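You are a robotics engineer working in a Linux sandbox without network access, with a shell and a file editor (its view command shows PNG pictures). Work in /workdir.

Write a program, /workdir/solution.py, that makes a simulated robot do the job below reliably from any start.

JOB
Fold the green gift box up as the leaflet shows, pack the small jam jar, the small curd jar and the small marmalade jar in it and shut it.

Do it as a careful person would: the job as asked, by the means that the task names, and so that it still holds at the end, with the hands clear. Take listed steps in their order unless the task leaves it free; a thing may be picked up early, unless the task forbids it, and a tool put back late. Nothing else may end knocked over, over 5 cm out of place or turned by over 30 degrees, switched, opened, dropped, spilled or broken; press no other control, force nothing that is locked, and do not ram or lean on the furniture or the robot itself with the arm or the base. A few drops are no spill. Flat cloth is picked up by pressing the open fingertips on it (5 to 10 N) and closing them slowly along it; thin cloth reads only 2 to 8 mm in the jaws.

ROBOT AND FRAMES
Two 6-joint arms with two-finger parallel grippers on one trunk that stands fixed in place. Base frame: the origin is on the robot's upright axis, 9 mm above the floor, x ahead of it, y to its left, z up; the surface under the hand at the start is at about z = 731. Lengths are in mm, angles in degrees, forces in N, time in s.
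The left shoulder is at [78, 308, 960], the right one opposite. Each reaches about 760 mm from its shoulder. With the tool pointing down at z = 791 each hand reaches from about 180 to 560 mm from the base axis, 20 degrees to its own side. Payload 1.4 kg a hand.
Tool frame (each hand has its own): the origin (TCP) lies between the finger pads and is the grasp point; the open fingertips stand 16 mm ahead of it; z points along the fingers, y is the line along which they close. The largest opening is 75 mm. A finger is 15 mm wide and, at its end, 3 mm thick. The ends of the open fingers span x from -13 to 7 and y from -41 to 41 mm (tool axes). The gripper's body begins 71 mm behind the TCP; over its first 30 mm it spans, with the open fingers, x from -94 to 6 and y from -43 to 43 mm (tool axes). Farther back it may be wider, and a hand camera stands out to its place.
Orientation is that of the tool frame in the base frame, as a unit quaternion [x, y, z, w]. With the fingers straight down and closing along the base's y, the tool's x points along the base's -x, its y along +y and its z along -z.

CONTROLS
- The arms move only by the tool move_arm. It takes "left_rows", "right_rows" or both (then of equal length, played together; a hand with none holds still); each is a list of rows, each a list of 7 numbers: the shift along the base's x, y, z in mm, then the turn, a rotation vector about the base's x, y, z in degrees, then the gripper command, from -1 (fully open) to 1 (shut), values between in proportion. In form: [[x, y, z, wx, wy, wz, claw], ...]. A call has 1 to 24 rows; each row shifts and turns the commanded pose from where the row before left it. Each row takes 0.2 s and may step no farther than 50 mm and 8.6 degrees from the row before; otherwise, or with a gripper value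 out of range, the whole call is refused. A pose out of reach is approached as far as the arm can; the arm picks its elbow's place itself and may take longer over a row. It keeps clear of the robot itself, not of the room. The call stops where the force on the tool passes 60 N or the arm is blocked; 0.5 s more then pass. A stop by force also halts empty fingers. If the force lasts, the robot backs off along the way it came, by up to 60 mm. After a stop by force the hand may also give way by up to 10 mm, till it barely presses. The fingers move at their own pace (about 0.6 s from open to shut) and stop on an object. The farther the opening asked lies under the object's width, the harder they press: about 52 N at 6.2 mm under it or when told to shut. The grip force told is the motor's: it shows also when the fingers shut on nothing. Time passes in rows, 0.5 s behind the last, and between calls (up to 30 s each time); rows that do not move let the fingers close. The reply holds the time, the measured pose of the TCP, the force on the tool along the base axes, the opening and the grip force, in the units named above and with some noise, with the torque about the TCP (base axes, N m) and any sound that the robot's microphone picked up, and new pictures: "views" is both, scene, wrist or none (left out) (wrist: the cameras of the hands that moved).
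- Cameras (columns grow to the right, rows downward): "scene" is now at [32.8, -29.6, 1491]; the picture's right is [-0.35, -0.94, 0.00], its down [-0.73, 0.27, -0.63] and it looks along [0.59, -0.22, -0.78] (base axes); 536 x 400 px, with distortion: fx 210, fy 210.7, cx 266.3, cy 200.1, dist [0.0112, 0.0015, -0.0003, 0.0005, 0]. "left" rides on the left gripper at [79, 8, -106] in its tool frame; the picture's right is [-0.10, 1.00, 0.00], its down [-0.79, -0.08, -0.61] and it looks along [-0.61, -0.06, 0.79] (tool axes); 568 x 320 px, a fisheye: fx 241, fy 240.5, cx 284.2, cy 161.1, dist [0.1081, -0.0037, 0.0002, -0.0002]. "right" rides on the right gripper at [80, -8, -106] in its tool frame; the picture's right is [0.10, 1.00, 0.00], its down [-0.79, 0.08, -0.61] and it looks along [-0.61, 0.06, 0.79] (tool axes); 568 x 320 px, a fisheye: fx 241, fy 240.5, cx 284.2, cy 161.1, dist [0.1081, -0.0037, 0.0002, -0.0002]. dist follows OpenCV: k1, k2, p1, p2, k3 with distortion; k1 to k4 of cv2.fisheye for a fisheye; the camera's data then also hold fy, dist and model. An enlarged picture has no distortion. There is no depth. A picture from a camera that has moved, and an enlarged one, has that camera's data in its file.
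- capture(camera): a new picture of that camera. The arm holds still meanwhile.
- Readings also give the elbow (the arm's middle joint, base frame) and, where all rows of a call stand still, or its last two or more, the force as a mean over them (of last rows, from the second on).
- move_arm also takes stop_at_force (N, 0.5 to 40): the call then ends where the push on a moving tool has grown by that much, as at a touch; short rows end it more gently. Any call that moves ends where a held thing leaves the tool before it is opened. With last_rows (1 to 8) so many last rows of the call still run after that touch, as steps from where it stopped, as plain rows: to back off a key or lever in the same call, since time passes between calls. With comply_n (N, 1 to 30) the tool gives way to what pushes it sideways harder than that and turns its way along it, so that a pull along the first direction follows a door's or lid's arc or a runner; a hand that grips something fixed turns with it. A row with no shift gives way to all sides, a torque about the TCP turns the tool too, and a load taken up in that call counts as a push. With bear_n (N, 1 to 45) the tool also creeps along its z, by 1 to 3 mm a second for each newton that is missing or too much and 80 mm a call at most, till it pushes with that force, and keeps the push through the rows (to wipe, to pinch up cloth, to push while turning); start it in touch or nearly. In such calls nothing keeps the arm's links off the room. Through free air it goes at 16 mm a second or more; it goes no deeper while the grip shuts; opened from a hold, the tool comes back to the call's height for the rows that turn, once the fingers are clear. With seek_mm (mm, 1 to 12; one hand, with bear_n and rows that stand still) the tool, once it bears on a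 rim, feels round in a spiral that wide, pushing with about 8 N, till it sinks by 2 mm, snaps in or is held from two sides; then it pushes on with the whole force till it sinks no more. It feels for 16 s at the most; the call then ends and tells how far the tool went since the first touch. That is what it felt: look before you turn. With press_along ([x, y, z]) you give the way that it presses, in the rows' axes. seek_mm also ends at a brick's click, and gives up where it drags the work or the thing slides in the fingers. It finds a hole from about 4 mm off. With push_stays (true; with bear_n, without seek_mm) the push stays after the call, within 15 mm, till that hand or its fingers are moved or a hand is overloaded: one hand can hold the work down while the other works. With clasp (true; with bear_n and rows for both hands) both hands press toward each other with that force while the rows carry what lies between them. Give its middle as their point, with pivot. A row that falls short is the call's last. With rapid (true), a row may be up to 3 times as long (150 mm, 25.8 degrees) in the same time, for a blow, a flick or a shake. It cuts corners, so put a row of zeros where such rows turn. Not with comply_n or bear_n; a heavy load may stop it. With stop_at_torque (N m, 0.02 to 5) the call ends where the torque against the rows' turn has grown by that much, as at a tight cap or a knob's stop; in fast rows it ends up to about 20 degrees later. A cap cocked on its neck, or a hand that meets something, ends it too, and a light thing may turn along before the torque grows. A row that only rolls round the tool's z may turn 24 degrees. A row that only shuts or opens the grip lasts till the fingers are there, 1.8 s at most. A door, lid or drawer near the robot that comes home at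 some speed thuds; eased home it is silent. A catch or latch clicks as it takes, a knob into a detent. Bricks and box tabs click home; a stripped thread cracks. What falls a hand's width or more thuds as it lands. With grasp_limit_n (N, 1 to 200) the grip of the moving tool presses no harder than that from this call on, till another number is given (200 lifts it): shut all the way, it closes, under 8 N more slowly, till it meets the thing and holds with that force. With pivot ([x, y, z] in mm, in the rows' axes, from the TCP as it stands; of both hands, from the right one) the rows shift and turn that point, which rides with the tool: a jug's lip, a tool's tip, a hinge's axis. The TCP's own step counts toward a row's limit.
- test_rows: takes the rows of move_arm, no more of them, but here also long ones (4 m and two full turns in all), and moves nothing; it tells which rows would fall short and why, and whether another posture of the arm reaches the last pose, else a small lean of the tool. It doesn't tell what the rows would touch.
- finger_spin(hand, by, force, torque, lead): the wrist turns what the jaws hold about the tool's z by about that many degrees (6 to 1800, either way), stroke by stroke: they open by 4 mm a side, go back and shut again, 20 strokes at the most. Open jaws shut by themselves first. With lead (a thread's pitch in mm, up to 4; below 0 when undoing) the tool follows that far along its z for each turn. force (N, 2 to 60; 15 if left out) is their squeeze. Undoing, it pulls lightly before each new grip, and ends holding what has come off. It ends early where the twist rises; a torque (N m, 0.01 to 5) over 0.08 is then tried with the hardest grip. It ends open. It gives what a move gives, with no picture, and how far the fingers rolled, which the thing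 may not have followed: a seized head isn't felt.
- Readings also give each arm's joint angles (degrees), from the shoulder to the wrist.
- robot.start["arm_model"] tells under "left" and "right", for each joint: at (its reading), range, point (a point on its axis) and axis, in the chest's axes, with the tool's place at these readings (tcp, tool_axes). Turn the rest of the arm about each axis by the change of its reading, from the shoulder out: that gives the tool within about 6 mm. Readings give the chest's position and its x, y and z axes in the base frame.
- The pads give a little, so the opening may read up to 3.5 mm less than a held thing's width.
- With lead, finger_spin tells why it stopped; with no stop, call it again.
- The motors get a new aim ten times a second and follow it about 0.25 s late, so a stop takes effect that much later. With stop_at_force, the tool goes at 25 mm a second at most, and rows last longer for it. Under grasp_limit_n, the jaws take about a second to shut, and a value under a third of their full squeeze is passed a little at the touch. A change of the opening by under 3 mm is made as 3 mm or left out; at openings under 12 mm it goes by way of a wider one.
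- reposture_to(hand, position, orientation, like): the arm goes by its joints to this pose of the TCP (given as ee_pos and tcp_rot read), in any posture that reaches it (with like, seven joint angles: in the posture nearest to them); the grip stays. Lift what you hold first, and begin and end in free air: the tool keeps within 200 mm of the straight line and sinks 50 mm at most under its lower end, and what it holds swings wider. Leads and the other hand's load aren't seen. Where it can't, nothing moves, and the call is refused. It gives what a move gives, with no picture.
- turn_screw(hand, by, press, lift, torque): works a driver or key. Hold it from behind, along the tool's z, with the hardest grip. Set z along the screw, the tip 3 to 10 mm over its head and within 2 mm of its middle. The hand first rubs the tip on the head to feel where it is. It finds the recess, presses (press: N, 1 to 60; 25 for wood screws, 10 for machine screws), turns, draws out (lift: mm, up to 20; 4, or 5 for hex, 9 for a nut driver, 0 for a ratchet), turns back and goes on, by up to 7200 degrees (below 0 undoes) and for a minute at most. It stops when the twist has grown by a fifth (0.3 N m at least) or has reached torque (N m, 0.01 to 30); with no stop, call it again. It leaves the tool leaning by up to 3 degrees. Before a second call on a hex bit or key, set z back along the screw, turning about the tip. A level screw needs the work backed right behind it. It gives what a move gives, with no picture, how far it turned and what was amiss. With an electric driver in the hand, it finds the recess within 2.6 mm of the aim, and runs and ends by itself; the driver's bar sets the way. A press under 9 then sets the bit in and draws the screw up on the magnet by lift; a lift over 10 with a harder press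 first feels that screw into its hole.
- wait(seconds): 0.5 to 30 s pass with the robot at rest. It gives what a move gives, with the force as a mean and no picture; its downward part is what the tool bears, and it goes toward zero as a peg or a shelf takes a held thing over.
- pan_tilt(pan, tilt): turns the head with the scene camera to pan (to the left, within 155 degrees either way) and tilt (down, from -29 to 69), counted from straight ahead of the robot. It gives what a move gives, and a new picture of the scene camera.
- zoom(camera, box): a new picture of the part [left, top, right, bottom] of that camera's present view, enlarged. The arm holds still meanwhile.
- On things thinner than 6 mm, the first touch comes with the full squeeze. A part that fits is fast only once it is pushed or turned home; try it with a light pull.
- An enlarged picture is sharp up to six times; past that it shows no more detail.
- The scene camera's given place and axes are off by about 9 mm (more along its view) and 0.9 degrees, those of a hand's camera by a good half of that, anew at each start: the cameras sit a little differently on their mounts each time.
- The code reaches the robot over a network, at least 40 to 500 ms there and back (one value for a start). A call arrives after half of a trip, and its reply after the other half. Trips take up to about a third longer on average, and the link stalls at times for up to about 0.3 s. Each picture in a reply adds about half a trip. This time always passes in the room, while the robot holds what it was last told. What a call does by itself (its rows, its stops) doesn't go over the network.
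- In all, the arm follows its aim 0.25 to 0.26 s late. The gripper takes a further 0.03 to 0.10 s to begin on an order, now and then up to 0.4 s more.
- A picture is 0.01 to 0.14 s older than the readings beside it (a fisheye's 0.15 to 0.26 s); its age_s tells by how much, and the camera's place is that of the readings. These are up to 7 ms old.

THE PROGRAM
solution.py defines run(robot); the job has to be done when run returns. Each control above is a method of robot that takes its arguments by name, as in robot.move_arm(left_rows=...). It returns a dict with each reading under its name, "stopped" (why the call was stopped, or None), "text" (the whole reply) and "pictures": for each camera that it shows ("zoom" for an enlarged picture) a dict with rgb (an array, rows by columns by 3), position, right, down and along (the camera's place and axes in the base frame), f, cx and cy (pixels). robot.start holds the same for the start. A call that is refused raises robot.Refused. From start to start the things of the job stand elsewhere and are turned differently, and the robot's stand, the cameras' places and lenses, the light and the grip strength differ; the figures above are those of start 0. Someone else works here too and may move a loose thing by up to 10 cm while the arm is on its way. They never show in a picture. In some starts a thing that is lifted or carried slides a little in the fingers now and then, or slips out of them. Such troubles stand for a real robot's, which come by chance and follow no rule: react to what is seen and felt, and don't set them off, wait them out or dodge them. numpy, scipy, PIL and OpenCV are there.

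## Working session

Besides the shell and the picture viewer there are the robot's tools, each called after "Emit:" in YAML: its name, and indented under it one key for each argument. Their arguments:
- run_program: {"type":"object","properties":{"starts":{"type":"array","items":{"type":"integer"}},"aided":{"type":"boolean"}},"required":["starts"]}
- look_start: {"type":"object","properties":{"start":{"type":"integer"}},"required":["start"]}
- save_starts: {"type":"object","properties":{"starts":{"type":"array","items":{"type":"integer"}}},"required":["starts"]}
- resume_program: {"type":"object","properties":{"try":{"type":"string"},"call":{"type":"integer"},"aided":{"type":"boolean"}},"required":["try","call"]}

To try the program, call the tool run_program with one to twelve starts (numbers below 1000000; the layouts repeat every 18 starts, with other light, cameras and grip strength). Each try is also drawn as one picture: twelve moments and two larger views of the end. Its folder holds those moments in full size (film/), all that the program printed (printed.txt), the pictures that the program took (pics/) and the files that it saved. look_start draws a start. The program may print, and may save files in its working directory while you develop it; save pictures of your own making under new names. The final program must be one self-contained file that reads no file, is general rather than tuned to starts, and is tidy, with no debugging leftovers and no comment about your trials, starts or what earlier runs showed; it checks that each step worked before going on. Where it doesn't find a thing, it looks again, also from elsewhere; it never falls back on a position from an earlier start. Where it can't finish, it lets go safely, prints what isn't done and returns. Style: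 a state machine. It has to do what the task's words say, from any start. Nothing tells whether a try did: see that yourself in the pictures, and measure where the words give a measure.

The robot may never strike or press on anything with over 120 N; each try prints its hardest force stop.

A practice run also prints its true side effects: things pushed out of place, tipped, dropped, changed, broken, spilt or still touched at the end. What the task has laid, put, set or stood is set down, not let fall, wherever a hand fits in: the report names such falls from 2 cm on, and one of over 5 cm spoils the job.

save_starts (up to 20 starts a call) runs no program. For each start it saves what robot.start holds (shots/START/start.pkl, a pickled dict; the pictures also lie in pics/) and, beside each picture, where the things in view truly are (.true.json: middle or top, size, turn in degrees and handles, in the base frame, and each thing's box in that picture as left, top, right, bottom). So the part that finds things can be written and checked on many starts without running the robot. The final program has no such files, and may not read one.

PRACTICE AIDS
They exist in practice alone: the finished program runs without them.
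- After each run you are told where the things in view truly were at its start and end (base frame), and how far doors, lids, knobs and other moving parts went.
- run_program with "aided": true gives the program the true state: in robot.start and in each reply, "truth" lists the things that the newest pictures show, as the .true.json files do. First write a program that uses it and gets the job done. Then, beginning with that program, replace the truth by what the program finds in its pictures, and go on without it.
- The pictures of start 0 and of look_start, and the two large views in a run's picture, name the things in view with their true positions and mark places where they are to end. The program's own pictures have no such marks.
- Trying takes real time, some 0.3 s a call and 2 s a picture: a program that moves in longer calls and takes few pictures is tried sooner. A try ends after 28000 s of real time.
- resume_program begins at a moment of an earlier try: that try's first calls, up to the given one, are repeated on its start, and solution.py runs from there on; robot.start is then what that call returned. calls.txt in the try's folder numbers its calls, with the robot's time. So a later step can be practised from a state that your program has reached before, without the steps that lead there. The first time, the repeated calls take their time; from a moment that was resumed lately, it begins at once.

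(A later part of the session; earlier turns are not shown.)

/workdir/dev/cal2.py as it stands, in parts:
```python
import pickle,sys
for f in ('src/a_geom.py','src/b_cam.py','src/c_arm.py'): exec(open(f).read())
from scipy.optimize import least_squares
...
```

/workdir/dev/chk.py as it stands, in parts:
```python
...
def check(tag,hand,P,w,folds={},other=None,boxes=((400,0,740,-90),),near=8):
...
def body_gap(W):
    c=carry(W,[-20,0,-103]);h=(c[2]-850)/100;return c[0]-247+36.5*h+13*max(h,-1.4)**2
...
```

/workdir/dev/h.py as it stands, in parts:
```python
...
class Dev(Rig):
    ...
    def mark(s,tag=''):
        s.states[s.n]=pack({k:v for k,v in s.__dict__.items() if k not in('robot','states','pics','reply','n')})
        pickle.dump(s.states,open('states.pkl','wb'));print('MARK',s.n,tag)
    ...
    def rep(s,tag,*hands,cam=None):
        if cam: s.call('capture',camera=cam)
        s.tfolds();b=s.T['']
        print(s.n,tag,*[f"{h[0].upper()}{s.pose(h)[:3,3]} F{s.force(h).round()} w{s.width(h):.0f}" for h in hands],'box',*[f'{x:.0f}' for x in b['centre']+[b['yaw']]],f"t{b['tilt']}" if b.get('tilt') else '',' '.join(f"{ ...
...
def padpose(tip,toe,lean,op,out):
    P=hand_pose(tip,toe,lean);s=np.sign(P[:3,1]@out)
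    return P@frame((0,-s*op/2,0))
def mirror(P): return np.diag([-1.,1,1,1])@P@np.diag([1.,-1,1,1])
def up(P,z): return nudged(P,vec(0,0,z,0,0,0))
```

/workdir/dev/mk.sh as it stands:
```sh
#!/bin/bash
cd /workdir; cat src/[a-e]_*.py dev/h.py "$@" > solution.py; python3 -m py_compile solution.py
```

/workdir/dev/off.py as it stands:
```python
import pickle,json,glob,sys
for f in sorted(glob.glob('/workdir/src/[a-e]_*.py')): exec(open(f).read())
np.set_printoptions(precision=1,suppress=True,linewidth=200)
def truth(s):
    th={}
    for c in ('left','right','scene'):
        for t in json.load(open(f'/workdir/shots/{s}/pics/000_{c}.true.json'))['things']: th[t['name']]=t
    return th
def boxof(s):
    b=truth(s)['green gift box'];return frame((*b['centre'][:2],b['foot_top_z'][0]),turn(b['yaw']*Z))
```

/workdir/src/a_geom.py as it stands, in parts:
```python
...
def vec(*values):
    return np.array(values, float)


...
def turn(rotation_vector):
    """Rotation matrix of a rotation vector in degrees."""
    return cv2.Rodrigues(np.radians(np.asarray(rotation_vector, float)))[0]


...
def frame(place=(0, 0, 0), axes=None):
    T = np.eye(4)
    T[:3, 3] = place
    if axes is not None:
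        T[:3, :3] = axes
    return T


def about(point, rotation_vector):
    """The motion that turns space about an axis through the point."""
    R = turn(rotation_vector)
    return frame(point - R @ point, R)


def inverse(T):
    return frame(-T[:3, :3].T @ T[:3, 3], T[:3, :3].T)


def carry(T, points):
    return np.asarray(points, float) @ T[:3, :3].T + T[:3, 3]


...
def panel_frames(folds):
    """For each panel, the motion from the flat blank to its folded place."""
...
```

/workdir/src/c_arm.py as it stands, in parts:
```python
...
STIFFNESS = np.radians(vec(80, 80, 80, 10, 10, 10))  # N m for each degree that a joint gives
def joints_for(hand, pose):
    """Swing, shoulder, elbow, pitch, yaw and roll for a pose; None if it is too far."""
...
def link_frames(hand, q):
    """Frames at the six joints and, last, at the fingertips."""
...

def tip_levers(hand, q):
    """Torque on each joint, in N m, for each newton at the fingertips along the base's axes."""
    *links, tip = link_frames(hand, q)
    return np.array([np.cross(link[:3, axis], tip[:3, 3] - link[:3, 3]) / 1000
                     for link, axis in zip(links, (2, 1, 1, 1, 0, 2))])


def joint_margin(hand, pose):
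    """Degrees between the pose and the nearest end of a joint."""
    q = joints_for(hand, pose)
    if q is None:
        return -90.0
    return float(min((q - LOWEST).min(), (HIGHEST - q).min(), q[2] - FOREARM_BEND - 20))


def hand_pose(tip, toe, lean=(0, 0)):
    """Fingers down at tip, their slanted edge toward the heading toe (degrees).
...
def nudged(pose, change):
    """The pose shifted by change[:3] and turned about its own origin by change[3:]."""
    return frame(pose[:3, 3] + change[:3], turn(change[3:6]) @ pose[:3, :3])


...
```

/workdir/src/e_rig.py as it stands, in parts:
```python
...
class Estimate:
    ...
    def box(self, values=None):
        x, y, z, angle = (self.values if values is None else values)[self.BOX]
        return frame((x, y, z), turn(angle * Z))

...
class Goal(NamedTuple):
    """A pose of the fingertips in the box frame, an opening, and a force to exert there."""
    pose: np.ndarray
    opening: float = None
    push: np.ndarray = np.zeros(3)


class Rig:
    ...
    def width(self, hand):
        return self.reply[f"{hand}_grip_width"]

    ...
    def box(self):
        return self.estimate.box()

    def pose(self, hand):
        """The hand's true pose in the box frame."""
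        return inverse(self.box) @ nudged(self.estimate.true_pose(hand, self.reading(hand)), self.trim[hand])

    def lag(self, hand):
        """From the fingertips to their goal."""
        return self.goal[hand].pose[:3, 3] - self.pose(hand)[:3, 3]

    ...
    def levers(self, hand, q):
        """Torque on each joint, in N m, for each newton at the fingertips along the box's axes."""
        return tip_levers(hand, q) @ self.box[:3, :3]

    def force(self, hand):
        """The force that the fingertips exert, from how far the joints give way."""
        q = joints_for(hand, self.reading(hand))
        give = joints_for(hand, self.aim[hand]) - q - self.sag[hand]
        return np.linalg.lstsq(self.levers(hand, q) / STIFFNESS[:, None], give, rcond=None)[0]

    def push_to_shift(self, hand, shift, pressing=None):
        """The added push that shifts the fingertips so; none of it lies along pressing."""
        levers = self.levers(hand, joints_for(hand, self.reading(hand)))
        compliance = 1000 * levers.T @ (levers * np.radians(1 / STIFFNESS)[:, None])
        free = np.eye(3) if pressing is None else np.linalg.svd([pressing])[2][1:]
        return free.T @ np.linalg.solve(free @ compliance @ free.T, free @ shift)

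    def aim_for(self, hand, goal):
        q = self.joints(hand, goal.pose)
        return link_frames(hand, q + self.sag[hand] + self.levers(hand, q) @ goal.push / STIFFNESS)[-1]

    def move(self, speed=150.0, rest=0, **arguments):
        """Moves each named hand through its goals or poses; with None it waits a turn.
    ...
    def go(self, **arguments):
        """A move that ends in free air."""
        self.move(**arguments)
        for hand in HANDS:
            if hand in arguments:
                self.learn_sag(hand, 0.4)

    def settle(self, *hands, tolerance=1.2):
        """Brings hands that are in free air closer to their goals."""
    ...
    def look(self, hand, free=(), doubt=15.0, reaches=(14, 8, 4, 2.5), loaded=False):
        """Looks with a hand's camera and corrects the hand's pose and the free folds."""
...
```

Emit:
resume_program:
  try: "025_start10"
  call: 39
  aided: true

```text
start 10: the program ran to its end; ended at 97 s after 29 calls; force stops 0; side effects: none; picture: runs/027_start10/film.png
truly, at the start (base frame, mm): green gift box middle [378.0, 13.0, 750.0], turned -66.0 degrees; small jam jar middle [547.0, 221.0, 768.0], turned -179.0 degrees; green gift box inside top [381.0, 14.0, 751.0], turned -66.0 degrees; small curd jar middle [448.0, 307.0, 768.0], turned 30.0 degrees; small marmalade jar middle [609.0, -188.0, 768.0], turned 60.0 degrees; green gift box right front ear middle [350.0, -124.0, 750.0], turned to -0.0 degrees (shut 90.0, open 0.0); green gift box front wall middle [302.0, -22.0, 750.0], turned to 0.0 degrees (shut 90.0, open 0.0); green gift box right outer wall middle [429.0, -101.0, 750.0], turned to -0.0 degrees (shut 90.0, open 0.0); green gift box right wall top middle [444.0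, -133.0, 750.0], turned to -0.0 degrees (shut 90.0, open 0.0); green gift box right inner wall middle [458.0, -164.0, 750.0], turned to -0.0 degrees (shut 90.0, open 0.0); green gift box right back ear middle [498.0, -56.0, 750.0], turned to 0.0 degrees (shut 90.0, open 0.0); green gift box left front ear middle [257.0, 81.0, 750.0], turned to -0.0 degrees (shut 90.0, open 0.0); green gift box back wall middle [454.0, 47.0, 750.0], turned to -0.0 degrees (shut 90.0, open 0.0); green gift box left outer wall middle [326.0, 126.0, 750.0], turned to -0.0 degrees (shut 90.0, open 0.0); green gift box left wall top middle [312.0, 158.0, 750.0], turned to -0.0 degrees (shut 90.0, open 0.0); green gift box left back ear middle [406.0, 149.0, 750.0], turned to 0.0 degrees (shut 90.0, open 0.0)
truly, at the end (base frame, mm): green gift box middle [419.0, 18.0, 750.0], turned -91.0 degrees; small jam jar middle [500.0, 449.0, 768.0], turned -150.0 degrees; green gift box inside top [423.0, 17.0, 751.0], turned -91.0 degrees; small curd jar middle [418.0, 444.0, 768.0], turned 31.0 degrees; small marmalade jar middle [460.0, -416.0, 768.0], turned -8.0 degrees; green gift box left back ear middle [502.0, 129.0, 750.0], turned to 0.0 degrees (shut 90.0, open 0.0); green gift box left outer wall middle [421.0, 143.0, 750.0], turned to -0.0 degrees (shut 90.0, open 0.0); green gift box left wall top middle [421.0, 177.0, 750.0], turned to 0.1 degrees (shut 90.0, open 0.0); green gift box right front ear middle [336.0, -94.0, 750.0], turned to 0.0 degrees (shut 90.0, open 0.0); green gift box left inner wall middle [422.0, 211.0, 750.0], turned to 0.0 degrees (shut 90.0, open 0.0); green gift box right wall top middle [417.0, -142.0, 750.0], turned to 0.0 degrees (shut 90.0, open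 0.0); green gift box right inner wall middle [416.0, -176.0, 750.0], turned to 0.0 degrees (shut 90.0, open 0.0); green gift box right outer wall middle [417.0, -107.0, 750.0], turned to 0.0 degrees (shut 90.0, open 0.0); green gift box left lid wing middle [585.0, 120.0, 750.0], turned to 0.0 degrees (shut 90.0, open 0.0); green gift box left front ear middle [339.0, 131.0, 750.0], turned to 0.0 degrees (shut 90.0, open 0.0); green gift box back wall middle [502.0, 16.0, 750.0], turned to 0.0 degrees (shut 90.0, open 0.0)
truly, parts that move: green gift box right front ear turns from 90 (shut) to 0 (open) degrees: -0 at the start, -0 to 0.1 on the way, 0 at the end; green gift box front wall turns from 90 (shut) to 0 (open) degrees: 0 at the start, 0 to 0 on the way, 0 at the end; green gift box right outer wall turns from 90 (shut) to 0 (open) degrees: -0 at the start, -0 to -0 on the way, 0 at the end; green gift box right wall top turns from 90 (shut) to 0 (open) degrees: -0 at the start, -0 to -0 on the way, 0 at the end; green gift box right inner wall turns from 90 (shut) to 0 (open) degrees: -0 at the start, -0 to -0 on the way, 0 at the end; green gift box right back ear turns from 90 (shut) to 0 (open) degrees: 0 at the start, 0 to 0 on the way, 0 at the end; green gift box left front ear turns from 90 (shut) to 0 (open) degrees: -0 at the start, -0 to -0 on the way, 0 at the end; green gift box back wall turns from 90 (shut) to 0 (open) degrees: -0 at the start, -0 to -0 on the way, 0 at the end
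43 at L[-219.1  163.6   16.2] F[-0. -0. -0.] w75 R[191.1 216.9  16. ] F[ 0. -0.  0.] w75 box 388 -2 750 -89  
[array([ 0.2,  0.4, -0.2]), array([ 0.3, -0.1, -0. ])] {'left': array([-0.1,  1.3, -0.4,  0.1, -0.1,  0.3]), 'right': array([ 0. ,  0.8, -0.4,  0.2,  0.3,  0. ])}
44 grip L[-219.5  163.4   13.9] F[-0. -0.  1.] w42 R[191.  216.6  15.4] F[ 0. -0.  0.] w43 box 388 -2 750 -89  
45 put L[-447.4  125.7   17. ] F[-0. -0. -1.] w42 R[427.5  69.8  25.9] F[ 0.  1. -5.] w43 box 388 -2 750 -89  
MARK 47 
[135, 250] [237, 374]
52 low L[-151.    65.7   11.8] F[ 0. -0.  0.] w0 R[151.1 -67.   12.1] F[ 0.  0. -0.] w0 box 388 -2 750 -89  
  lag [-0.3  0.5  1. ] [-0.3  1.2  0.9] push [-0.   0.1 -3. ] [-0.   0.1 -3. ] F [ 0.  -0.1 -2.5] [ 0.1  0.2 -2.4]
  lag [ 7.5 -7.9  0.8] [-8.  10.1  0.4] push [ 1.1 -0.9 -3. ] [-0.9  0.9 -3. ] F [ 1.1 -0.9 -2.5] [-0.5  1.2 -2.9]
  lag [ 7.3 -7.1  0.5] [-7.1 10.1  0.4] push [ 2.2 -1.7 -3. ] [-1.7  1.7 -3. ] F [ 2.4 -1.8 -2.7] [-1.5  1.9 -2.9]
  lag [8.6 9.2 0.8] [-10.7   8.    0.3] push [ 3.2 -0.9 -3. ] [-3.1  2.2 -3. ] F [ 3.4 -1.2 -2.6] [-2.7  2.6 -3.1]
  lag [11.3 24.6  0.5] [-6.7  2.6  0.4] push [ 4.3  1.4 -3. ] [-4.   2.2 -3. ] F [ 4.9  1.7 -4. ] [-4.   2.5 -3. ]
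  lag [11.5 34.2  1.6] [-2.8 -3.2  0.5] push [ 5.3  4.7 -3. ] [-4.6  1.8 -3. ] F [ 5.9  5.2 -4.8] [-4.2  1.9 -2.5]
  lag [ 2.4 13.   0.3] [-0.3 -2.9  0.7] push [ 5.4  5.9 -3. ] [-4.7  1.5 -3. ] F [ 5.8  6.2 -4. ] [-4.5  1.5 -2.5]
60 t L[-132.    92.9   -0.3] F[ 6.  6. -4.] w0 R[127.4 -59.1  -0.7] F[-5.  2. -3.] w0 box 403 1 750 -95  lbe=1
  lag [-35.9 -45.6  -5.3] [16.5 -5.5  0.4] push [ 1.6  1.9 -3. ] [-2.4  1.5 -3. ] F [ 0.5 -0.3  1.3] [-2.   1.4 -2. ]
  lag [-21.9 -27.4  -3.1] [17.  -6.9  0.1] push [-0.8 -0.5 -3. ] [-0.2  1.3 -3. ] F [-1.2 -1.5 -1.3] [ 0.2  1.1 -2.1]
  lag [-6.2 -4.8 -2. ] [10.4 -5.4  0.2] push [-1.5 -0.9 -3. ] [ 1.2  1.  -3. ] F [-1.1 -1.1 -3.3] [ 1.5  1.  -2.4]
  lag [-1.5 -1.5 -2.4] [ 8.2 -5.6  0.2] push [-1.7 -1.  -3. ] [ 2.3  0.7 -3. ] F [-1.3 -1.  -3.9] [ 2.5  0.5 -2.4]
[262, 334] [261, 401]
68 free L[-131.    51.9   90.4] F[-0.  0.  2.] w0 R[168.8 -76.1  96.9] F[0. 0. 1.] w0 box 419 18 750 -91  
{'left': array([-0.3,  1.1, -1. ,  0.6,  0. ,  0. ]), 'right': array([-0.4,  0.7, -0.3, -0. ,  0.7, -0.4])}
MARK 68
```

```bash
cd /workdir; cat > dev/ops.py <<'EOF'
def M(hand,P): return P if hand=='right' else mirror(P)
OTHER={'left':'right','right':'left'}
def pin(r,hand,P,opening,force=25,via=80):
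    r.go(**{hand:[Goal(up(P,via),opening),up(P,12)]});c=r.look(hand);r.settle(hand,tolerance=2.5)
    r.move(**{hand:Goal(P,push=-2*Z)},speed=60)
    r.move(**{hand:Goal(P,push=-force*Z)},speed=150);print('  pin',c,'lag',r.lag(hand),'F',r.force(hand))
def unpin(r,hand,z=80):
    P=r.goal[hand].pose
    r.move(**{hand:Goal(P,push=-2*Z)});r.go(**{hand:[up(P,15),up(P,z)]})
def panel(r,name,angle): return panel_frames({**r.folds,name:angle})[name]
def crack(r,hand,name,point,out,toe,lean,opening,angles,N=10,T=3,cam=True):
    """point: on the flat blank's edge; out: the flat direction away from the hinge"""
    at=lambda p:padpose(p,toe,lean,opening,out)
    p0=vec(*point,0.8)
    r.go(**{hand:[Goal(at(p0+6*out+70*Z),opening),at(p0+6*out+10*Z)]});c=r.look(hand);r.settle(hand)
    r.move(**{hand:Goal(at(p0+5*out),push=-1.5*Z)},speed=40);print('  down',c,r.lag(hand),r.force(hand))
    r.move(**{hand:Goal(at(p0),push=-1.5*Z-0.6*N*out)},speed=80);print('  in',r.lag(hand),r.force(hand))
    local=T*Z-N*out
    for a in angles:
        F=panel(r,name,a);R=F[:3,:3]
        r.move(**{hand:Goal(at(carry(F,p0)),push=R@local)},speed=60)
        local=local+0.6*R.T@r.push_to_shift(hand,r.lag(hand),R@out)
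        r.rep(f'a{a}',hand,cam=hand if cam else None);print('     lag',R.T@r.lag(hand),'next',local)
EOF
cat > dev/e19.py <<'EOF'
def run(robot):
    r=Dev(robot,('027_start10',68))
    pin(r,'left',mirror(hand_pose([25,25,4],180,(20,12))),30);r.mark()
    crack(r,'right','front',(30,-114.4),-Y,180,(10,-8),45,(6,14,24,34,44))
    r.mark()
EOF
dev/mk.sh dev/ops.py dev/e19.py
```

```text
(no output)
```

Emit:
resume_program:
  try: "027_start10"
  call: 68
  aided: true

```text
start 10: the program ran to its end; ended at 127 s after 26 calls; force stops 0; side effects: preserves box is still touched; picture: runs/028_start10/film.png
truly, at the start (base frame, mm): green gift box middle [378.0, 13.0, 750.0], turned -66.0 degrees; small jam jar middle [547.0, 221.0, 768.0], turned -179.0 degrees; green gift box inside top [381.0, 14.0, 751.0], turned -66.0 degrees; small curd jar middle [448.0, 307.0, 768.0], turned 30.0 degrees; small marmalade jar middle [609.0, -188.0, 768.0], turned 60.0 degrees; green gift box right front ear middle [350.0, -124.0, 750.0], turned to -0.0 degrees (shut 90.0, open 0.0); green gift box front wall middle [302.0, -22.0, 750.0], turned to 0.0 degrees (shut 90.0, open 0.0); green gift box right outer wall middle [429.0, -101.0, 750.0], turned to -0.0 degrees (shut 90.0, open 0.0); green gift box right wall top middle [444.0, -133.0, 750.0], turned to -0.0 degrees (shut 90.0, open 0.0); green gift box right inner wall middle [458.0, -164.0, 750.0], turned to -0.0 degrees (shut 90.0, open 0.0); green gift box right back ear middle [498.0, -56.0, 750.0], turned to 0.0 degrees (shut 90.0, open 0.0); green gift box left front ear middle [257.0, 81.0, 750.0], turned to -0.0 degrees (shut 90.0, open 0.0); green gift box back wall middle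 [454.0, 47.0, 750.0], turned to -0.0 degrees (shut 90.0, open 0.0); green gift box left outer wall middle [326.0, 126.0, 750.0], turned to -0.0 degrees (shut 90.0, open 0.0); green gift box left wall top middle [312.0, 158.0, 750.0], turned to -0.0 degrees (shut 90.0, open 0.0); green gift box left back ear middle [406.0, 149.0, 750.0], turned to 0.0 degrees (shut 90.0, open 0.0)
truly, at the end (base frame, mm): green gift box middle [429.0, 15.0, 750.0], turned -87.0 degrees; small jam jar middle [500.0, 449.0, 768.0], turned -150.0 degrees; green gift box inside top [433.0, 15.0, 751.0], turned -87.0 degrees; small curd jar middle [418.0, 444.0, 768.0], turned 31.0 degrees; green gift box front wall middle [347.0, 11.0, 750.0], turned to 0.1 degrees (shut 90.0, open 0.0); green gift box back wall middle [512.0, 19.0, 750.0], turned to 0.0 degrees (shut 90.0, open 0.0); green gift box right front ear middle [354.0, -102.0, 750.0], turned to 0.0 degrees (shut 90.0, open 0.0); green gift box left outer wall middle [423.0, 140.0, 750.0], turned to 0.0 degrees (shut 90.0, open 0.0); green gift box left back ear middle [505.0, 132.0, 750.0], turned to 0.1 degrees (shut 90.0, open 0.0); green gift box left wall top middle [421.0, 175.0, 750.0], turned to 0.1 degrees (shut 90.0, open 0.0); green gift box left front ear middle [342.0, 123.0, 750.0], turned to 0.0 degrees (shut 90.0, open 0.0); green gift box right outer wall middle [436.0, -110.0, 750.0], turned to 0.0 degrees (shut 90.0, open 0.0); green gift box lid middle [594.0, 24.0, 750.0], turned to -0.0 degrees (shut 90.0, open 0.0); green gift box right back ear middle [517.0, -93.0, 750.0], turned to 0.0 degrees (shut 90.0, open 0.0); green gift box left lid wing middle [588.0, 129.0, 750.0], turned to 0.0 degrees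 (shut 90.0, open 0.0); green gift box right wall top middle [438.0, -145.0, 750.0], turned to 0.0 degrees (shut 90.0, open 0.0)
truly, parts that move: green gift box right front ear turns from 90 (shut) to 0 (open) degrees: -0 at the start, -0 to 0.1 on the way, 0 at the end; green gift box front wall turns from 90 (shut) to 0 (open) degrees: 0 at the start, 0 to 0.1 on the way, 0.1 at the end; green gift box right outer wall turns from 90 (shut) to 0 (open) degrees: -0 at the start, -0 to -0 on the way, 0 at the end; green gift box right wall top turns from 90 (shut) to 0 (open) degrees: -0 at the start, -0 to -0 on the way, 0 at the end; green gift box right inner wall turns from 90 (shut) to 0 (open) degrees: -0 at the start, -0 to -0 on the way, 0 at the end; green gift box right back ear turns from 90 (shut) to 0 (open) degrees: 0 at the start, 0 to 0 on the way, 0 at the end; green gift box left front ear turns from 90 (shut) to 0 (open) degrees: -0 at the start, -0 to -0 on the way, 0 at the end; green gift box back wall turns from 90 (shut) to 0 (open) degrees: -0 at the start, -0 to -0 on the way, 0 at the end
  pin [190, 263] lag [ 3.4 -1.3  0.3] F [  0.3  -0.5 -24.7]
MARK 76 
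  down [134, 232] [-1.5  4.5 -0.2] [-0.3  0.5 -2.4]
  in [-0.9 -5.3 -1. ] [-0.7  4.7 -1.5]
86 a6 R[ 14.  -24.6  41.5] F[-0.  0.  1.] w45 box 429 15 750 -87  
     lag [ 16.3 -63.6 -37.8] next [-0.4 10.  -2.2]
88 a14 R[ 17.6 -36.   34.8] F[ 0. -0. -1.] w45 box 429 15 750 -87  
     lag [ 12.6 -49.  -28.4] next [-0.5 10.  -5.6]
90 a24 R[ 27.5 -57.1  23.8] F[-0.  0. -1.] w45 box 429 15 750 -87  
     lag [  2.8 -29.6  -6.9] next [-0.5 10.  -6.3]
92 a34 R[ 33.4 -68.4  22.8] F[ 0. -0. -0.] w45 box 429 15 750 -87  
     lag [ -3.1 -20.3   6.2] next [-0.6 10.  -5.7]
94 a44 R[ 35.6 -74.6  25.8] F[-0.  0. -0.] w45 box 429 15 750 -87  
     lag [ -5.4 -15.5  15.6] next [-0.5 10.  -4.3]
MARK 94
```

View /workdir/runs/028_start10/film.png

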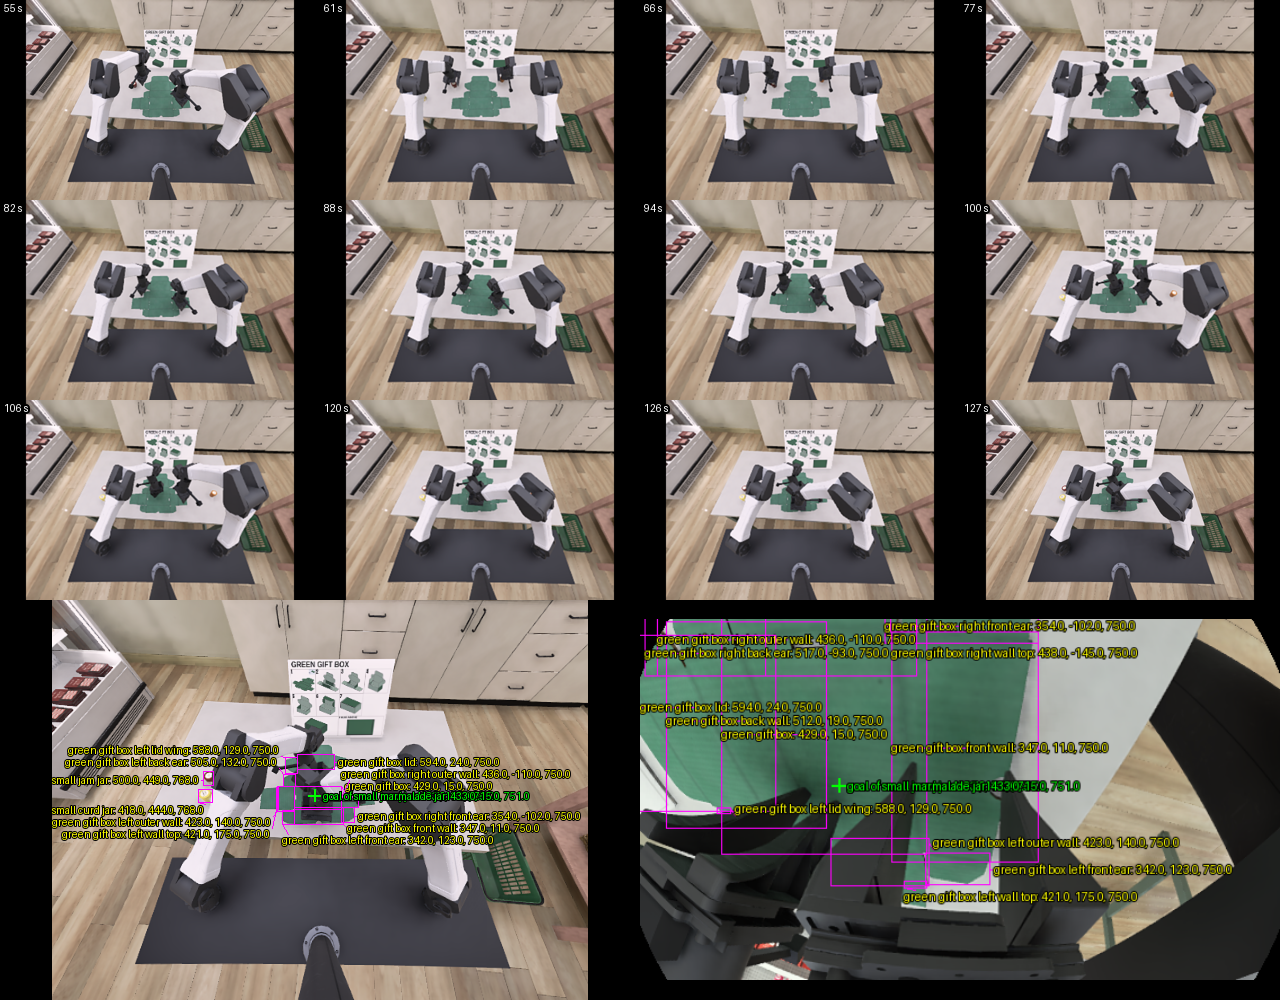

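```bash
cd /workdir; cat runs/016_start12/printed.txt runs/017_start12/printed.txt | cut -c1-150; ls runs/028_start10/pics runs/028_start10/film; tail -22 runs/028_start10/calls.txt | cut -c1-200
```

```text
25 released R[188.8  25.    5.8] F[ 2.  5. -1.] w61 box 410 141 745 -102  ri=3 rt=3
27 wait R[188.8  25.    5.8] F[ 3.  3. -0.] w61 box 410 141 745 -102  ri=3 rt=3
MARK 27 
[182, 305]
32 under R[223.   22.7  -0.4] F[ 4. -1.  4.] w0 box 410 141 745 -102  rt=1
MARK 32 
25 a20 R[188.1  25.6  15.1] F[ 3.  4. -1.] w61 box 410 141 745 -102  ri=5 rt=5
27 a30 R[186.4  25.7  22.7] F[ 7.  2. -1.] w61 box 410 141 745 -102  ri=8 rt=8
29 a45 R[178.   25.7  39.2] F[9. 1. 2.] w61 box 410 141 745 -102  ri=19 rt=15
31 a60 R[138.1  25.8  67.8] F[5. 0. 6.] w60 box 410 141 745 -102  ri=82 rt=4
MARK 31 
33 released R[170.9  26.4  54.8] F[-1.  4.  1.] w60 box 410 141 745 -102  ri=49
35 wait R[171.   26.3  54.5] F[-0.  2.  1.] w60 box 410 141 745 -102  ri=49
MARK 35 
runs/028_start10/film:
00_55s.png
01_61s.png
02_66s.png
03_77s.png
04_82s.png
05_88s.png
06_94s.png
07_100s.png
08_106s.png
09_120s.png
10_126s.png
11_127s.png

runs/028_start10/pics:
089_right.json
089_right.png
092_left.json
092_left.png
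101_right.json
101_right.png
111_right.json
111_right.png
113_right.json
113_right.png
115_right.json
115_right.png
117_right.json
117_right.png
120_right.json
120_right.png
73 103.9 s move_arm
74 105.1 s move_arm
75 106.2 s move_arm
76 107.6 s move_arm
77 110.8 s move_arm
78 111.1 s capture
79 112.2 s move_arm
80 113.2 s move_arm
81 114.2 s move_arm
82 115.2 s move_arm
83 116.4 s move_arm
84 118.0 s move_arm
85 119.5 s move_arm
86 119.8 s capture
87 121.2 s move_arm
88 121.5 s capture
89 123.0 s move_arm
90 123.2 s capture
91 124.5 s move_arm
92 124.8 s capture
93 126.0 s move_arm
94 126.3 s capture
```

```bash
cd /workdir; python3 - <<'EOF'
s=open('src/e_rig.py').read()
s=s.replace('''    """A pose of the fingertips in the box frame, an opening, and a force to exert there."""''','''    """A pose of the fingertips in the box frame, an opening, and what to exert there (N, N m)."""''')
s=s.replace("    push: np.ndarray = np.zeros(3)\n","    push: np.ndarray = np.zeros(3)\n    twist: np.ndarray = np.zeros(3)\n")
s=s.replace("return tip_levers(hand, q) @ self.box[:3, :3]","return tip_levers(hand, q)[0] @ self.box[:3, :3]")
s=s.replace("""        return link_frames(hand, q + self.sag[hand] + self.levers(hand, q) @ goal.push / STIFFNESS)[-1]""","""        levers, axes = tip_levers(hand, q) @ self.box[:3, :3]
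        return link_frames(hand, q + self.sag[hand] + (levers @ goal.push + axes @ goal.twist) / STIFFNESS)[-1]""")
open('src/e_rig.py','w').write(s)
s=open('src/c_arm.py').read()
a=s.index('def tip_levers');b=s.index('def joint_margin(')
s=s[:a]+'''def tip_levers(hand, q):
    """Torque on each joint for each N, and for each N m, at the fingertips (base axes)."""
    *links, tip = link_frames(hand, q)
    axes = np.array([link[:3, axis] for link, axis in zip(links, (2, 1, 1, 1, 0, 2))])
    return np.array([np.cross(axes, [tip[:3, 3] - link[:3, 3] for link in links]) / 1000, axes])


'''+s[b:]
open('src/c_arm.py','w').write(s)
EOF
cat > dev/e20.py <<'EOF'
def run(robot):
    r=Dev(robot,('027_start10',68));h='right'
    r.go(left=inverse(r.box)@hand_pose([330,300,900],0))
    out=-Y;axis=-X;w=74
    P=about(vec(30,-117.5,0),-2.4*axis)@hand_pose([30,-117.5+w/2,0],180,(0,0))
    r.go(right=[Goal(up(P,70),w),up(P,12)]);print(r.look(h));r.settle(h);r.rep('low',h)
    def G(P,inner,outer,op,wd=w):
        a=P[:3,1]*np.sign(P[:3,1]@out)*wd/2000
        return Goal(P,op,inner+outer,np.cross(-a,inner)+np.cross(a,outer))
    def tips():
        P=r.pose(h);a=P[:3,1]*np.sign(P[:3,1]@out)*r.width(h)/2;return f"in {P[:3,3]-a} out {P[:3,3]+a} grip {r.reply[h+'_gripper_force']} F {r.force(h)}"
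    r.move(right=G(P,-1*Z,-1*Z,w),speed=40);print(tips())
    r.move(right=G(P,-22*Z,-5*Z,w));print(tips());print(r.look(h,loaded=True),tips());r.mark()
    P=nudged(P,vec(0,1.5,0,0,0,0))
    r.move(right=G(P,-22*Z,-5*Z,64),grasp_limit_n=11,rest=4);print(tips());r.rep('closed',h,cam=h);r.mark()
    pivot=vec(30,-43,3)
    for a in (4,10,20,30,40):
        Q=about(pivot,a*axis)@P
        r.move(right=G(Q,-22*Z,3*Z,62),speed=60);r.rep(f'a{a}',h,cam=h);print(tips())
    r.mark()
EOF
dev/mk.sh dev/ops.py dev/e20.py
```

```text
(no output)
```

Emit:
resume_program:
  try: "027_start10"
  call: 68
  aided: true

```text
start 10: the program crashed; ended at 117 s after 18 calls; force stops 0; side effects: preserves box is still touched; preserves box front is still touched; picture: runs/029_start10/film.png
truly, at the start (base frame, mm): green gift box middle [378.0, 13.0, 750.0], turned -66.0 degrees; small jam jar middle [547.0, 221.0, 768.0], turned -179.0 degrees; green gift box inside top [381.0, 14.0, 751.0], turned -66.0 degrees; small curd jar middle [448.0, 307.0, 768.0], turned 30.0 degrees; small marmalade jar middle [609.0, -188.0, 768.0], turned 60.0 degrees; green gift box right front ear middle [350.0, -124.0, 750.0], turned to -0.0 degrees (shut 90.0, open 0.0); green gift box front wall middle [302.0, -22.0, 750.0], turned to 0.0 degrees (shut 90.0, open 0.0); green gift box right outer wall middle [429.0, -101.0, 750.0], turned to -0.0 degrees (shut 90.0, open 0.0); green gift box right wall top middle [444.0, -133.0, 750.0], turned to -0.0 degrees (shut 90.0, open 0.0); green gift box right inner wall middle [458.0, -164.0, 750.0], turned to -0.0 degrees (shut 90.0, open 0.0); green gift box right back ear middle [498.0, -56.0, 750.0], turned to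 0.0 degrees (shut 90.0, open 0.0); green gift box left front ear middle [257.0, 81.0, 750.0], turned to -0.0 degrees (shut 90.0, open 0.0); green gift box back wall middle [454.0, 47.0, 750.0], turned to -0.0 degrees (shut 90.0, open 0.0); green gift box left outer wall middle [326.0, 126.0, 750.0], turned to -0.0 degrees (shut 90.0, open 0.0); green gift box left wall top middle [312.0, 158.0, 750.0], turned to -0.0 degrees (shut 90.0, open 0.0); green gift box left back ear middle [406.0, 149.0, 750.0], turned to 0.0 degrees (shut 90.0, open 0.0)
truly, at the end (base frame, mm): green gift box middle [417.0, 18.0, 750.0], turned -91.0 degrees; small jam jar middle [500.0, 449.0, 768.0], turned -150.0 degrees; green gift box inside top [421.0, 18.0, 751.0], turned -91.0 degrees; small curd jar middle [418.0, 444.0, 768.0], turned 31.0 degrees; small marmalade jar middle [460.0, -416.0, 768.0], turned -8.0 degrees; green gift box front wall middle [336.0, 19.0, 761.0], turned to 21.0 degrees (shut 90.0, open 0.0); green gift box right front ear middle [336.0, -93.0, 760.0], turned to 0.0 degrees (shut 90.0, open 0.0); green gift box right outer wall middle [415.0, -107.0, 750.0], turned to 0.0 degrees (shut 90.0, open 0.0); green gift box left front ear middle [339.0, 132.0, 760.0], turned to 0.0 degrees (shut 90.0, open 0.0); green gift box right wall top middle [415.0, -142.0, 750.0], turned to 0.0 degrees (shut 90.0, open 0.0); green gift box back wall middle [500.0, 17.0, 750.0], turned to 0.0 degrees (shut 90.0, open 0.0); green gift box left outer wall middle [419.0, 143.0, 750.0], turned to 0.0 degrees (shut 90.0, open 0.0); green gift box right back ear middle [497.0, -96.0, 750.0], turned to 0.0 degrees (shut 90.0, open 0.0); green gift box right inner wall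 middle [414.0, -176.0, 750.0], turned to 0.0 degrees (shut 90.0, open 0.0); green gift box left wall top middle [419.0, 178.0, 750.0], turned to 0.1 degrees (shut 90.0, open 0.0); green gift box left inner wall middle [420.0, 212.0, 750.0], turned to 0.0 degrees (shut 90.0, open 0.0)
truly, parts that move: green gift box right front ear turns from 90 (shut) to 0 (open) degrees: -0 at the start, -0 to -0 on the way, 0 at the end; green gift box front wall turns from 90 (shut) to 0 (open) degrees: 0 at the start, 0 to 21 on the way, 21 at the end; green gift box right outer wall turns from 90 (shut) to 0 (open) degrees: -0 at the start, -0 to -0 on the way, 0 at the end; green gift box right wall top turns from 90 (shut) to 0 (open) degrees: -0 at the start, -0 to -0 on the way, 0 at the end; green gift box right inner wall turns from 90 (shut) to 0 (open) degrees: -0 at the start, -0 to -0 on the way, 0 at the end; green gift box right back ear turns from 90 (shut) to 0 (open) degrees: 0 at the start, 0 to 0 on the way, 0 at the end; green gift box left front ear turns from 90 (shut) to 0 (open) degrees: -0 at the start, -0 to -0 on the way, 0 at the end; green gift box back wall turns from 90 (shut) to 0 (open) degrees: -0 at the start, -0 to -0 on the way, 0 at the end
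[131, 223]
75 low R[ 29.3 -80.4  14.3] F[-0. -0. -0.] w74 box 419 18 750 -91  
in [ 28.1 -45.    3.7] out [  27.8 -119.1    0.7] grip 0.1 F [ 0.2  0.3 -2.5]
in [ 30.  -49.2  -1.2] out [  29.7 -123.3   -3.4] grip 0.1 F [  0.   -2.7 -25.9]
[119, 220] in [ 28.2 -45.8   1.6] out [  27.6 -119.9   -1.7] grip 0.1 F [  0.   -2.7 -25.9]
MARK 78 
in [ 27.6 -46.6   1.9] out [  27.1 -114.5   -1.2] grip 15.3 F [ -0.1  -2.8 -26.8]
80 closed R[ 27.4 -80.5   0.4] F[ -0.  -3. -27.] w68 box 417 18 750 -91  
MARK 80 
82 a4 R[ 27.1 -79.5   3.5] F[ -0.  -5. -19.] w68 box 417 18 750 -91  front=3
in [ 27.3 -45.5   3.4] out [  26.9 -113.4    3.6] grip 14.2 F [ -0.3  -4.6 -18.9]
84 a10 R[ 27.3 -78.2   7. ] F[ -0.  -4. -19.] w68 box 417 18 750 -91  front=10
in [ 27.5 -44.5   3.4] out [  27.1 -111.9   10.7] grip 12.3 F [ -0.4  -4.5 -18.8]
86 a20 R[ 27.1 -76.2  12.9] F[ -0.  -4. -19.] w67 box 417 18 750 -91  front=21
in [ 27.2 -43.9   3.6] out [  26.9 -108.4   22.1] grip 8.9 F [ -0.4  -4.3 -18.7]
Traceback (most recent call last):
  File "solution.py", line 787, in run
    r.move(right=G(Q,-22*Z,3*Z,62),speed=60);r.rep(f'a{a}',h,cam=h);print(tips())
    ~~~~~~^^^^^^^^^^^^^^^^^^^^^^^^^^^^^^^^^^
  File "solution.py", line 713, in move
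    q=joints_for(h,s.box@P);raise RuntimeError(f'{h} margin {P[:3,3]} {q}')
                            ^^^^^^^^^^^^^^^^^^^^^^^^^^^^^^^^^^^^^^^^^^^^^^^
RuntimeError: right margin [ 30.  -74.9  19.8] [ 42.   73.5  38.6  88.8 -18.4 -50.6]
```

```bash
cd /workdir; cat > /tmp/c.py <<'EOF'
exec(open('/workdir/dev/chk.py').read())
def mg(h,B,P):
    W=frame(B[:3],turn(B[3]*Z))@P;return f'{joint_margin(h,W):4.0f}/{body_gap(W):3.0f}'
H=vec(0,-51.5,1.5)
for B in [(400,0,740,-120),(400,0,740,-135),(400,0,740,-150),(350,0,740,-135),(450,0,740,-135),(400,-60,740,-135),(400,60,740,-135),(400,0,740,-180)]:
    print(B)
    for u,toe in ((30,180),(-30,180),(30,0)):
        P=hand_pose([u,-80,0],toe)
        print('  crack',u,toe,*[mg('right',B,about(vec(0,-43,3),-a*X)@P) for a in (0,20,40,50,60)])
    for u,toe in ((-30,0),(-30,180)):
        P=hand_pose([u,-51.5,45],toe)
        print('  pinch',u,toe,*[mg('left',B,about(H,-(a-90)*X)@P) for a in (28,45,60,90)])
for B in [(400,0,740,-90),(400,0,740,-60),(400,0,740,-45),(400,0,740,-30),(400,0,740,-15),(400,0,740,0),(350,0,740,-30),(450,0,740,-30),(400,60,740,-30)]:
    for u,toe in ((-30,0),(-30,180)):
        P=hand_pose([u,-51.5,45],toe)
        print(B,'fold',u,toe,*[mg('left',B,about(H,-(a-90)*X)@P) for a in (90,110,130,145,155)])
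P=hand_pose([-30,-51.5,45],0)
for a in (28,150,155): check(f'a{a}','left',about(H,-(a-90)*X)@P,3 if a>90 else 24,{'front':a},near=25)
EOF
python3 /tmp/c.py
```

```text
(400, 0, 740, -120)
  crack 30 180   41/ 76   31/110   12/140   -4/152  -90/161
  crack -30 180   17/106    0/140  -90/170  -90/182  -90/191
  crack 30 0  -52/ 56  -41/ 90  -27/120  -19/132   -9/141
  pinch -30 0    0/-11   23/ 22   38/ 57   41/129
  pinch -30 180  -13/  9   18/ 42   25/ 77   26/149
(400, 0, 740, -135)
  crack 30 180   37/ 87   37/115   30/139   22/148    9/155
  crack -30 180   -3/129   -1/157  -90/181  -90/190  -90/198
  crack 30 0  -54/ 59  -60/ 87  -48/110  -40/120  -29/127
  pinch -30 0  -10/ 20   20/ 49   26/ 79   26/139
  pinch -30 180    2/ 48   25/ 77   40/107   40/168
(400, 0, 740, -150)
  crack 30 180   28/102   40/122   45/138   38/144   28/149
  crack -30 180  -90/154    3/174   12/190   12/196    9/201
  crack 30 0  -37/ 67  -45/ 88  -53/104  -57/110  -61/114
  pinch -30 0    4/ 59    5/ 82    5/106    9/152
  pinch -30 180   29/ 93   38/117   52/141   36/186
(350, 0, 740, -135)
  crack 30 180   43/ 37   46/ 65   42/ 89   37/ 98   28/105
  crack -30 180   23/ 79   28/107   24/131   19/140    8/148
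  crack 30 0  -48/  9  -58/ 37  -54/ 60  -46/ 70  -35/ 77
  pinch -30 0  -24/-30   12/ -1   27/ 29   31/ 89
  pinch -30 180  -16/ -2   14/ 27   29/ 57   38/118
(450, 0, 740, -135)
  crack 30 180   21/137   18/165    2/189  -90/198  -90/205
  crack -30 180  -90/179  -90/207  -90/231  -90/240  -90/248
  crack 30 0  -60/109  -55/137  -43/160  -35/170  -25/177
  pinch -30 0    3/ 70   21/ 99   21/129   22/189
  pinch -30 180   15/ 98   37/127   48/157   33/218
(400, -60, 740, -135)
  crack 30 180   46/ 87   42/115   31/139   21/148    7/155
  crack -30 180   31/129   28/157   15/181    0/190  -90/198
  crack 30 0  -60/ 59  -52/ 87  -38/110  -29/120  -18/127
  pinch -30 0    3/ 20   30/ 49   32/ 79   32/139
  pinch -30 180    6/ 48   31/ 77   37/107   35/168
(400, 60, 740, -135)
  crack 30 180    9/ 87   17/115   14/139    7/148  -12/155
  crack -30 180  -90/129  -90/157  -90/181  -90/190  -90/198
  crack 30 0  -49/ 59  -58/ 87  -57/110  -50/120  -41/127
  pinch -30 0  -21/ 20   12/ 49   17/ 79   19/139
  pinch -30 180    6/ 48   22/ 77   36/107   44/168
(400, 0, 740, -180)
  crack 30 180    8/141   43/143   57/141   48/138   40/135
  crack -30 180  -90/201   19/203   44/201   46/198   37/195
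  crack 30 0   -7/101  -10/103  -10/101   -9/ 98   -5/ 95
  pinch -30 0  -44/151  -41/161  -36/170  -25/179
  pinch -30 180   27/191   44/201   54/210   27/219
(400, 0, 740, -90) fold -30 0   38/117    9/163  -90/197  -90/213  -90/220
(400, 0, 740, -90) fold -30 180  -10/117   -2/163  -20/197  -90/213  -90/220
(400, 0, 740, -60) fold -30 0   33/119   21/159   -5/186  -90/199  -90/204
(400, 0, 740, -60) fold -30 180  -47/ 99  -35/139  -21/166   -8/179  -23/184
(400, 0, 740, -45) fold -30 0   31/125   29/157   19/177    1/186  -90/189
(400, 0, 740, -45) fold -30 180  -58/ 97  -53/128  -39/149  -25/158  -13/161
(400, 0, 740, -30) fold -30 0   28/134   37/155   40/167   33/170   24/171
(400, 0, 740, -30) fold -30 180  -41/100  -52/121  -61/132  -51/136  -40/136
(400, 0, 740, -15) fold -30 0   25/146   45/155   50/156   34/153   24/150
(400, 0, 740, -15) fold -30 180  -25/107  -32/116  -39/117  -42/114  -43/112
(400, 0, 740, 0) fold -30 0   19/159   52/155   54/144   40/135   31/129
(400, 0, 740, 0) fold -30 180   -9/119  -14/115  -17/104  -14/ 95   -9/ 89
(350, 0, 740, -30) fold -30 0   34/ 84   46/105   48/117   33/120   23/121
(350, 0, 740, -30) fold -30 180  -35/ 50  -46/ 71  -57/ 82  -57/ 86  -47/ 86
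(450, 0, 740, -30) fold -30 0    7/184   19/205   19/217    8/220  -90/221
(450, 0, 740, -30) fold -30 180  -46/150  -56/171  -57/182  -46/186  -35/186
(400, 60, 740, -30) fold -30 0   36/134   41/155   38/167   29/170   17/171
(400, 60, 740, -30) fold -30 180  -47/100  -60/121  -50/132  -36/136  -23/136
a28        [-30.  -89.9  21.9] m 30/-40 | f+:front 10@0, f-:front 10@15, body:table 19
a150       [-30.  -13.8  23.3] m -90/217 | f+:bottom 17@0, f+:front 0@0, f-:bottom 22@0, f-:front 0@0, body:table 23, body:back 20
a155       [-30.  -12.1  19.9] m -90/220 | f+:bottom 13@0, f+:front 0@0, f+:back 22@60, f-:bottom 18@0, f-:front 0@0, body:table 12, body:back 9, body:lid 24
```

```bash
cd /workdir; cat > /tmp/c.py <<'EOF'
exec(open('/workdir/dev/chk.py').read())
def mg(h,B,P):
    W=frame(B[:3],turn(B[3]*Z))@P;return f'{joint_margin(h,W):4.0f}/{body_gap(W):3.0f}'
H=vec(0,-51.5,1.5)
for B in [(400,0,740,-125),(400,0,740,-140),(400,0,740,-155),(360,0,740,-140),(440,0,740,-140),(400,-50,740,-140)]:
    print(B)
    P=hand_pose([40,-80,0],180)
    print('  crack',*[mg('right',B,about(vec(0,-43,3),-a*X)@P) for a in (0,20,40,50,60)])
    for u,g in ((-30,-20),(-30,-10),(-30,0),(30,-20),(30,0),(30,15)):
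        P=hand_pose([u,-51.5,45],0,(g,0))
        print('  pinch',u,g,*[mg('left',B,about(H,-(a-90)*X)@P) for a in (30,45,60,90)],joints_for('left',frame(B[:3],turn(B[3]*Z))@about(H,60*X)@P))
EOF
python3 /tmp/c.py
```

```text
(400, 0, 740, -125)
  crack   42/ 74   35/106   20/133    8/145  -12/154
  pinch -30 -20   -6/ 22   18/ 51   28/ 85   28/153 [-35.1  49.8 163.7 -93.5  19.9  89.9]
  pinch -30 -10   -5/ 11   19/ 40   34/ 74   33/144 [-44.4  49.6 163.3 -93.4   1.8  85.3]
  pinch -30 0    0/  1   21/ 30   37/ 64   37/132 [-52.7  48.2 160.6 -87.7 -15.3  80.9]
  pinch 30 -20   -5/-13   20/ 16   35/ 50   37/119 [-51.8  49.5 161.9 -93.3   5.3  81.7]
  pinch 30 0   12/-33   27/ -4   42/ 29   39/ 98 [-66.5  45.2 155.2 -76.3 -26.9  73. ]
  pinch 30 15   30/-43   38/-16   52/ 15   33/ 79 [-72.9  44.6 144.7 -55.4 -45.9  63.8]
(400, 0, 740, -140)
  crack   38/ 84   41/110   38/131   33/139   24/146
  pinch -30 -20    7/ 62    5/ 87    5/116   10/172 [-19.3  41.8 156.6 -66.5  45.2 111.3]
  pinch -30 -10    6/ 48   13/ 73   13/102   16/158 [-26.7  45.6 160.6 -81.6  29.8 103.2]
  pinch -30 0   -2/ 35   19/ 59   19/ 88   20/143 [-35.3  49.1 161.8 -90.   12.7  97.5]
  pinch 30 -20    3/ 16   17/ 41   17/ 70   19/126 [-33.7  46.6 162.4 -84.6  33.8  99.7]
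  pinch 30 0   -6/-11   19/ 13   29/ 42   29/ 97 [-52.   50.4 163.2 -93.5  -1.7  89. ]
  pinch 30 15    3/-27   24/ -5   37/ 22   36/ 74 [-63.5  50.  157.8 -85.  -26.6  82.5]
(400, 0, 740, -155)
  crack   30/ 99   45/116   49/130   39/134   28/137
  pinch -30 -20  -25/108  -23/128  -18/150   -6/189 [-10.6  38.6 138.7 -19.8  59.4 143.1]
  pinch -30 -10   -9/ 91  -11/111   -9/133   -1/173 [-14.6  39.3 149.  -48.1  50.1 126.9]
  pinch -30 0    2/ 75   -2/ 95   -2/116    3/156 [-20.4  43.4 155.2 -69.5  37.4 116.2]
  pinch 30 -20  -11/ 54  -11/ 73   -8/ 95    1/135 [-19.   37.6 152.6 -44.3  55.4 129.3]
  pinch 30 0    1/ 21    8/ 40    8/ 62   12/102 [-32.7  48.3 163.5 -87.5  27.5 107.5]
  pinch 30 15  -12/ -0   16/ 17   16/ 37   18/ 74 [ -46.6   55.8  163.5 -100.4    1.1   99.1]
(360, 0, 740, -140)
  crack   43/ 44   48/ 70   47/ 91   38/ 99   29/106
  pinch -30 -20    7/ 22    9/ 47   10/ 76   14/132 [-23.2  45.6 164.8 -81.1  42.2 107.7]
  pinch -30 -10   -8/  8   14/ 33   17/ 62   19/118 [-32.4  51.4 167.7 -96.2  25.1  99.6]
  pinch -30 0  -15/ -5   13/ 19   24/ 48   25/103 [ -42.7   54.9  167.9 -102.5    6.3   93.6]
  pinch 30 -20  -12/-24   13/  1   22/ 30   24/ 86 [ -41.    53.5  168.7 -100.2   27.7   95. ]
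  pinch 30 0  -13/-51   13/-27   29/  2   34/ 57 [ -62.    54.1  167.4 -100.9  -10.4   83.9]
  pinch 30 15    3/-67   20/-45   34/-18   41/ 34 [-73.4  49.9 160.7 -84.6 -34.7  76. ]
(440, 0, 740, -140)
  crack   27/124   29/150   24/171   16/179    2/186
  pinch -30 -20    4/102    1/127    2/156    7/212 [-16.5  41.2 147.7 -55.   47.3 114. ]
  pinch -30 -10   12/ 88    9/113    9/142   12/198 [-22.6  43.3 152.5 -69.8  33.2 106. ]
  pinch -30 0    9/ 75   15/ 99   15/128   17/183 [-29.8  46.1 154.6 -79.1  17.4 100.4]
  pinch 30 -20   14/ 56   12/ 81   12/110   15/166 [-28.4  43.4 154.9 -71.6  38.1 103.5]
  pinch 30 0    3/ 29   24/ 53   24/ 82   25/137 [-44.   47.5 157.6 -85.    5.2  93. ]
  pinch 30 15    6/ 13   28/ 35   32/ 62   31/114 [-55.1  49.3 153.5 -82.  -19.4  87.3]
(400, -50, 740, -140)
  crack   45/ 84   45/110   38/131   31/139   19/146
  pinch -30 -20   16/ 62   14/ 87   13/116   16/172 [-30.1  43.5 152.5 -70.1  36.8 102.3]
  pinch -30 -10   10/ 48   20/ 73   20/102   21/158 [-37.3  45.2 155.  -78.4  20.9  96.8]
  pinch -30 0    6/ 35   25/ 59   25/ 88   25/143 [-45.   46.8 155.  -81.7   4.3  92.5]
  pinch 30 -20    8/ 16   24/ 41   24/ 70   24/126 [-43.8  45.7 155.9 -80.2  25.3  93.4]
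  pinch 30 0    7/-11   28/ 13   34/ 42   33/ 97 [-59.2  46.6 154.5 -80.8  -8.   85.4]
  pinch 30 15   17/-27   35/ -5   41/ 22   35/ 74 [-68.3  47.4 147.8 -71.1 -30.5  79.5]
```

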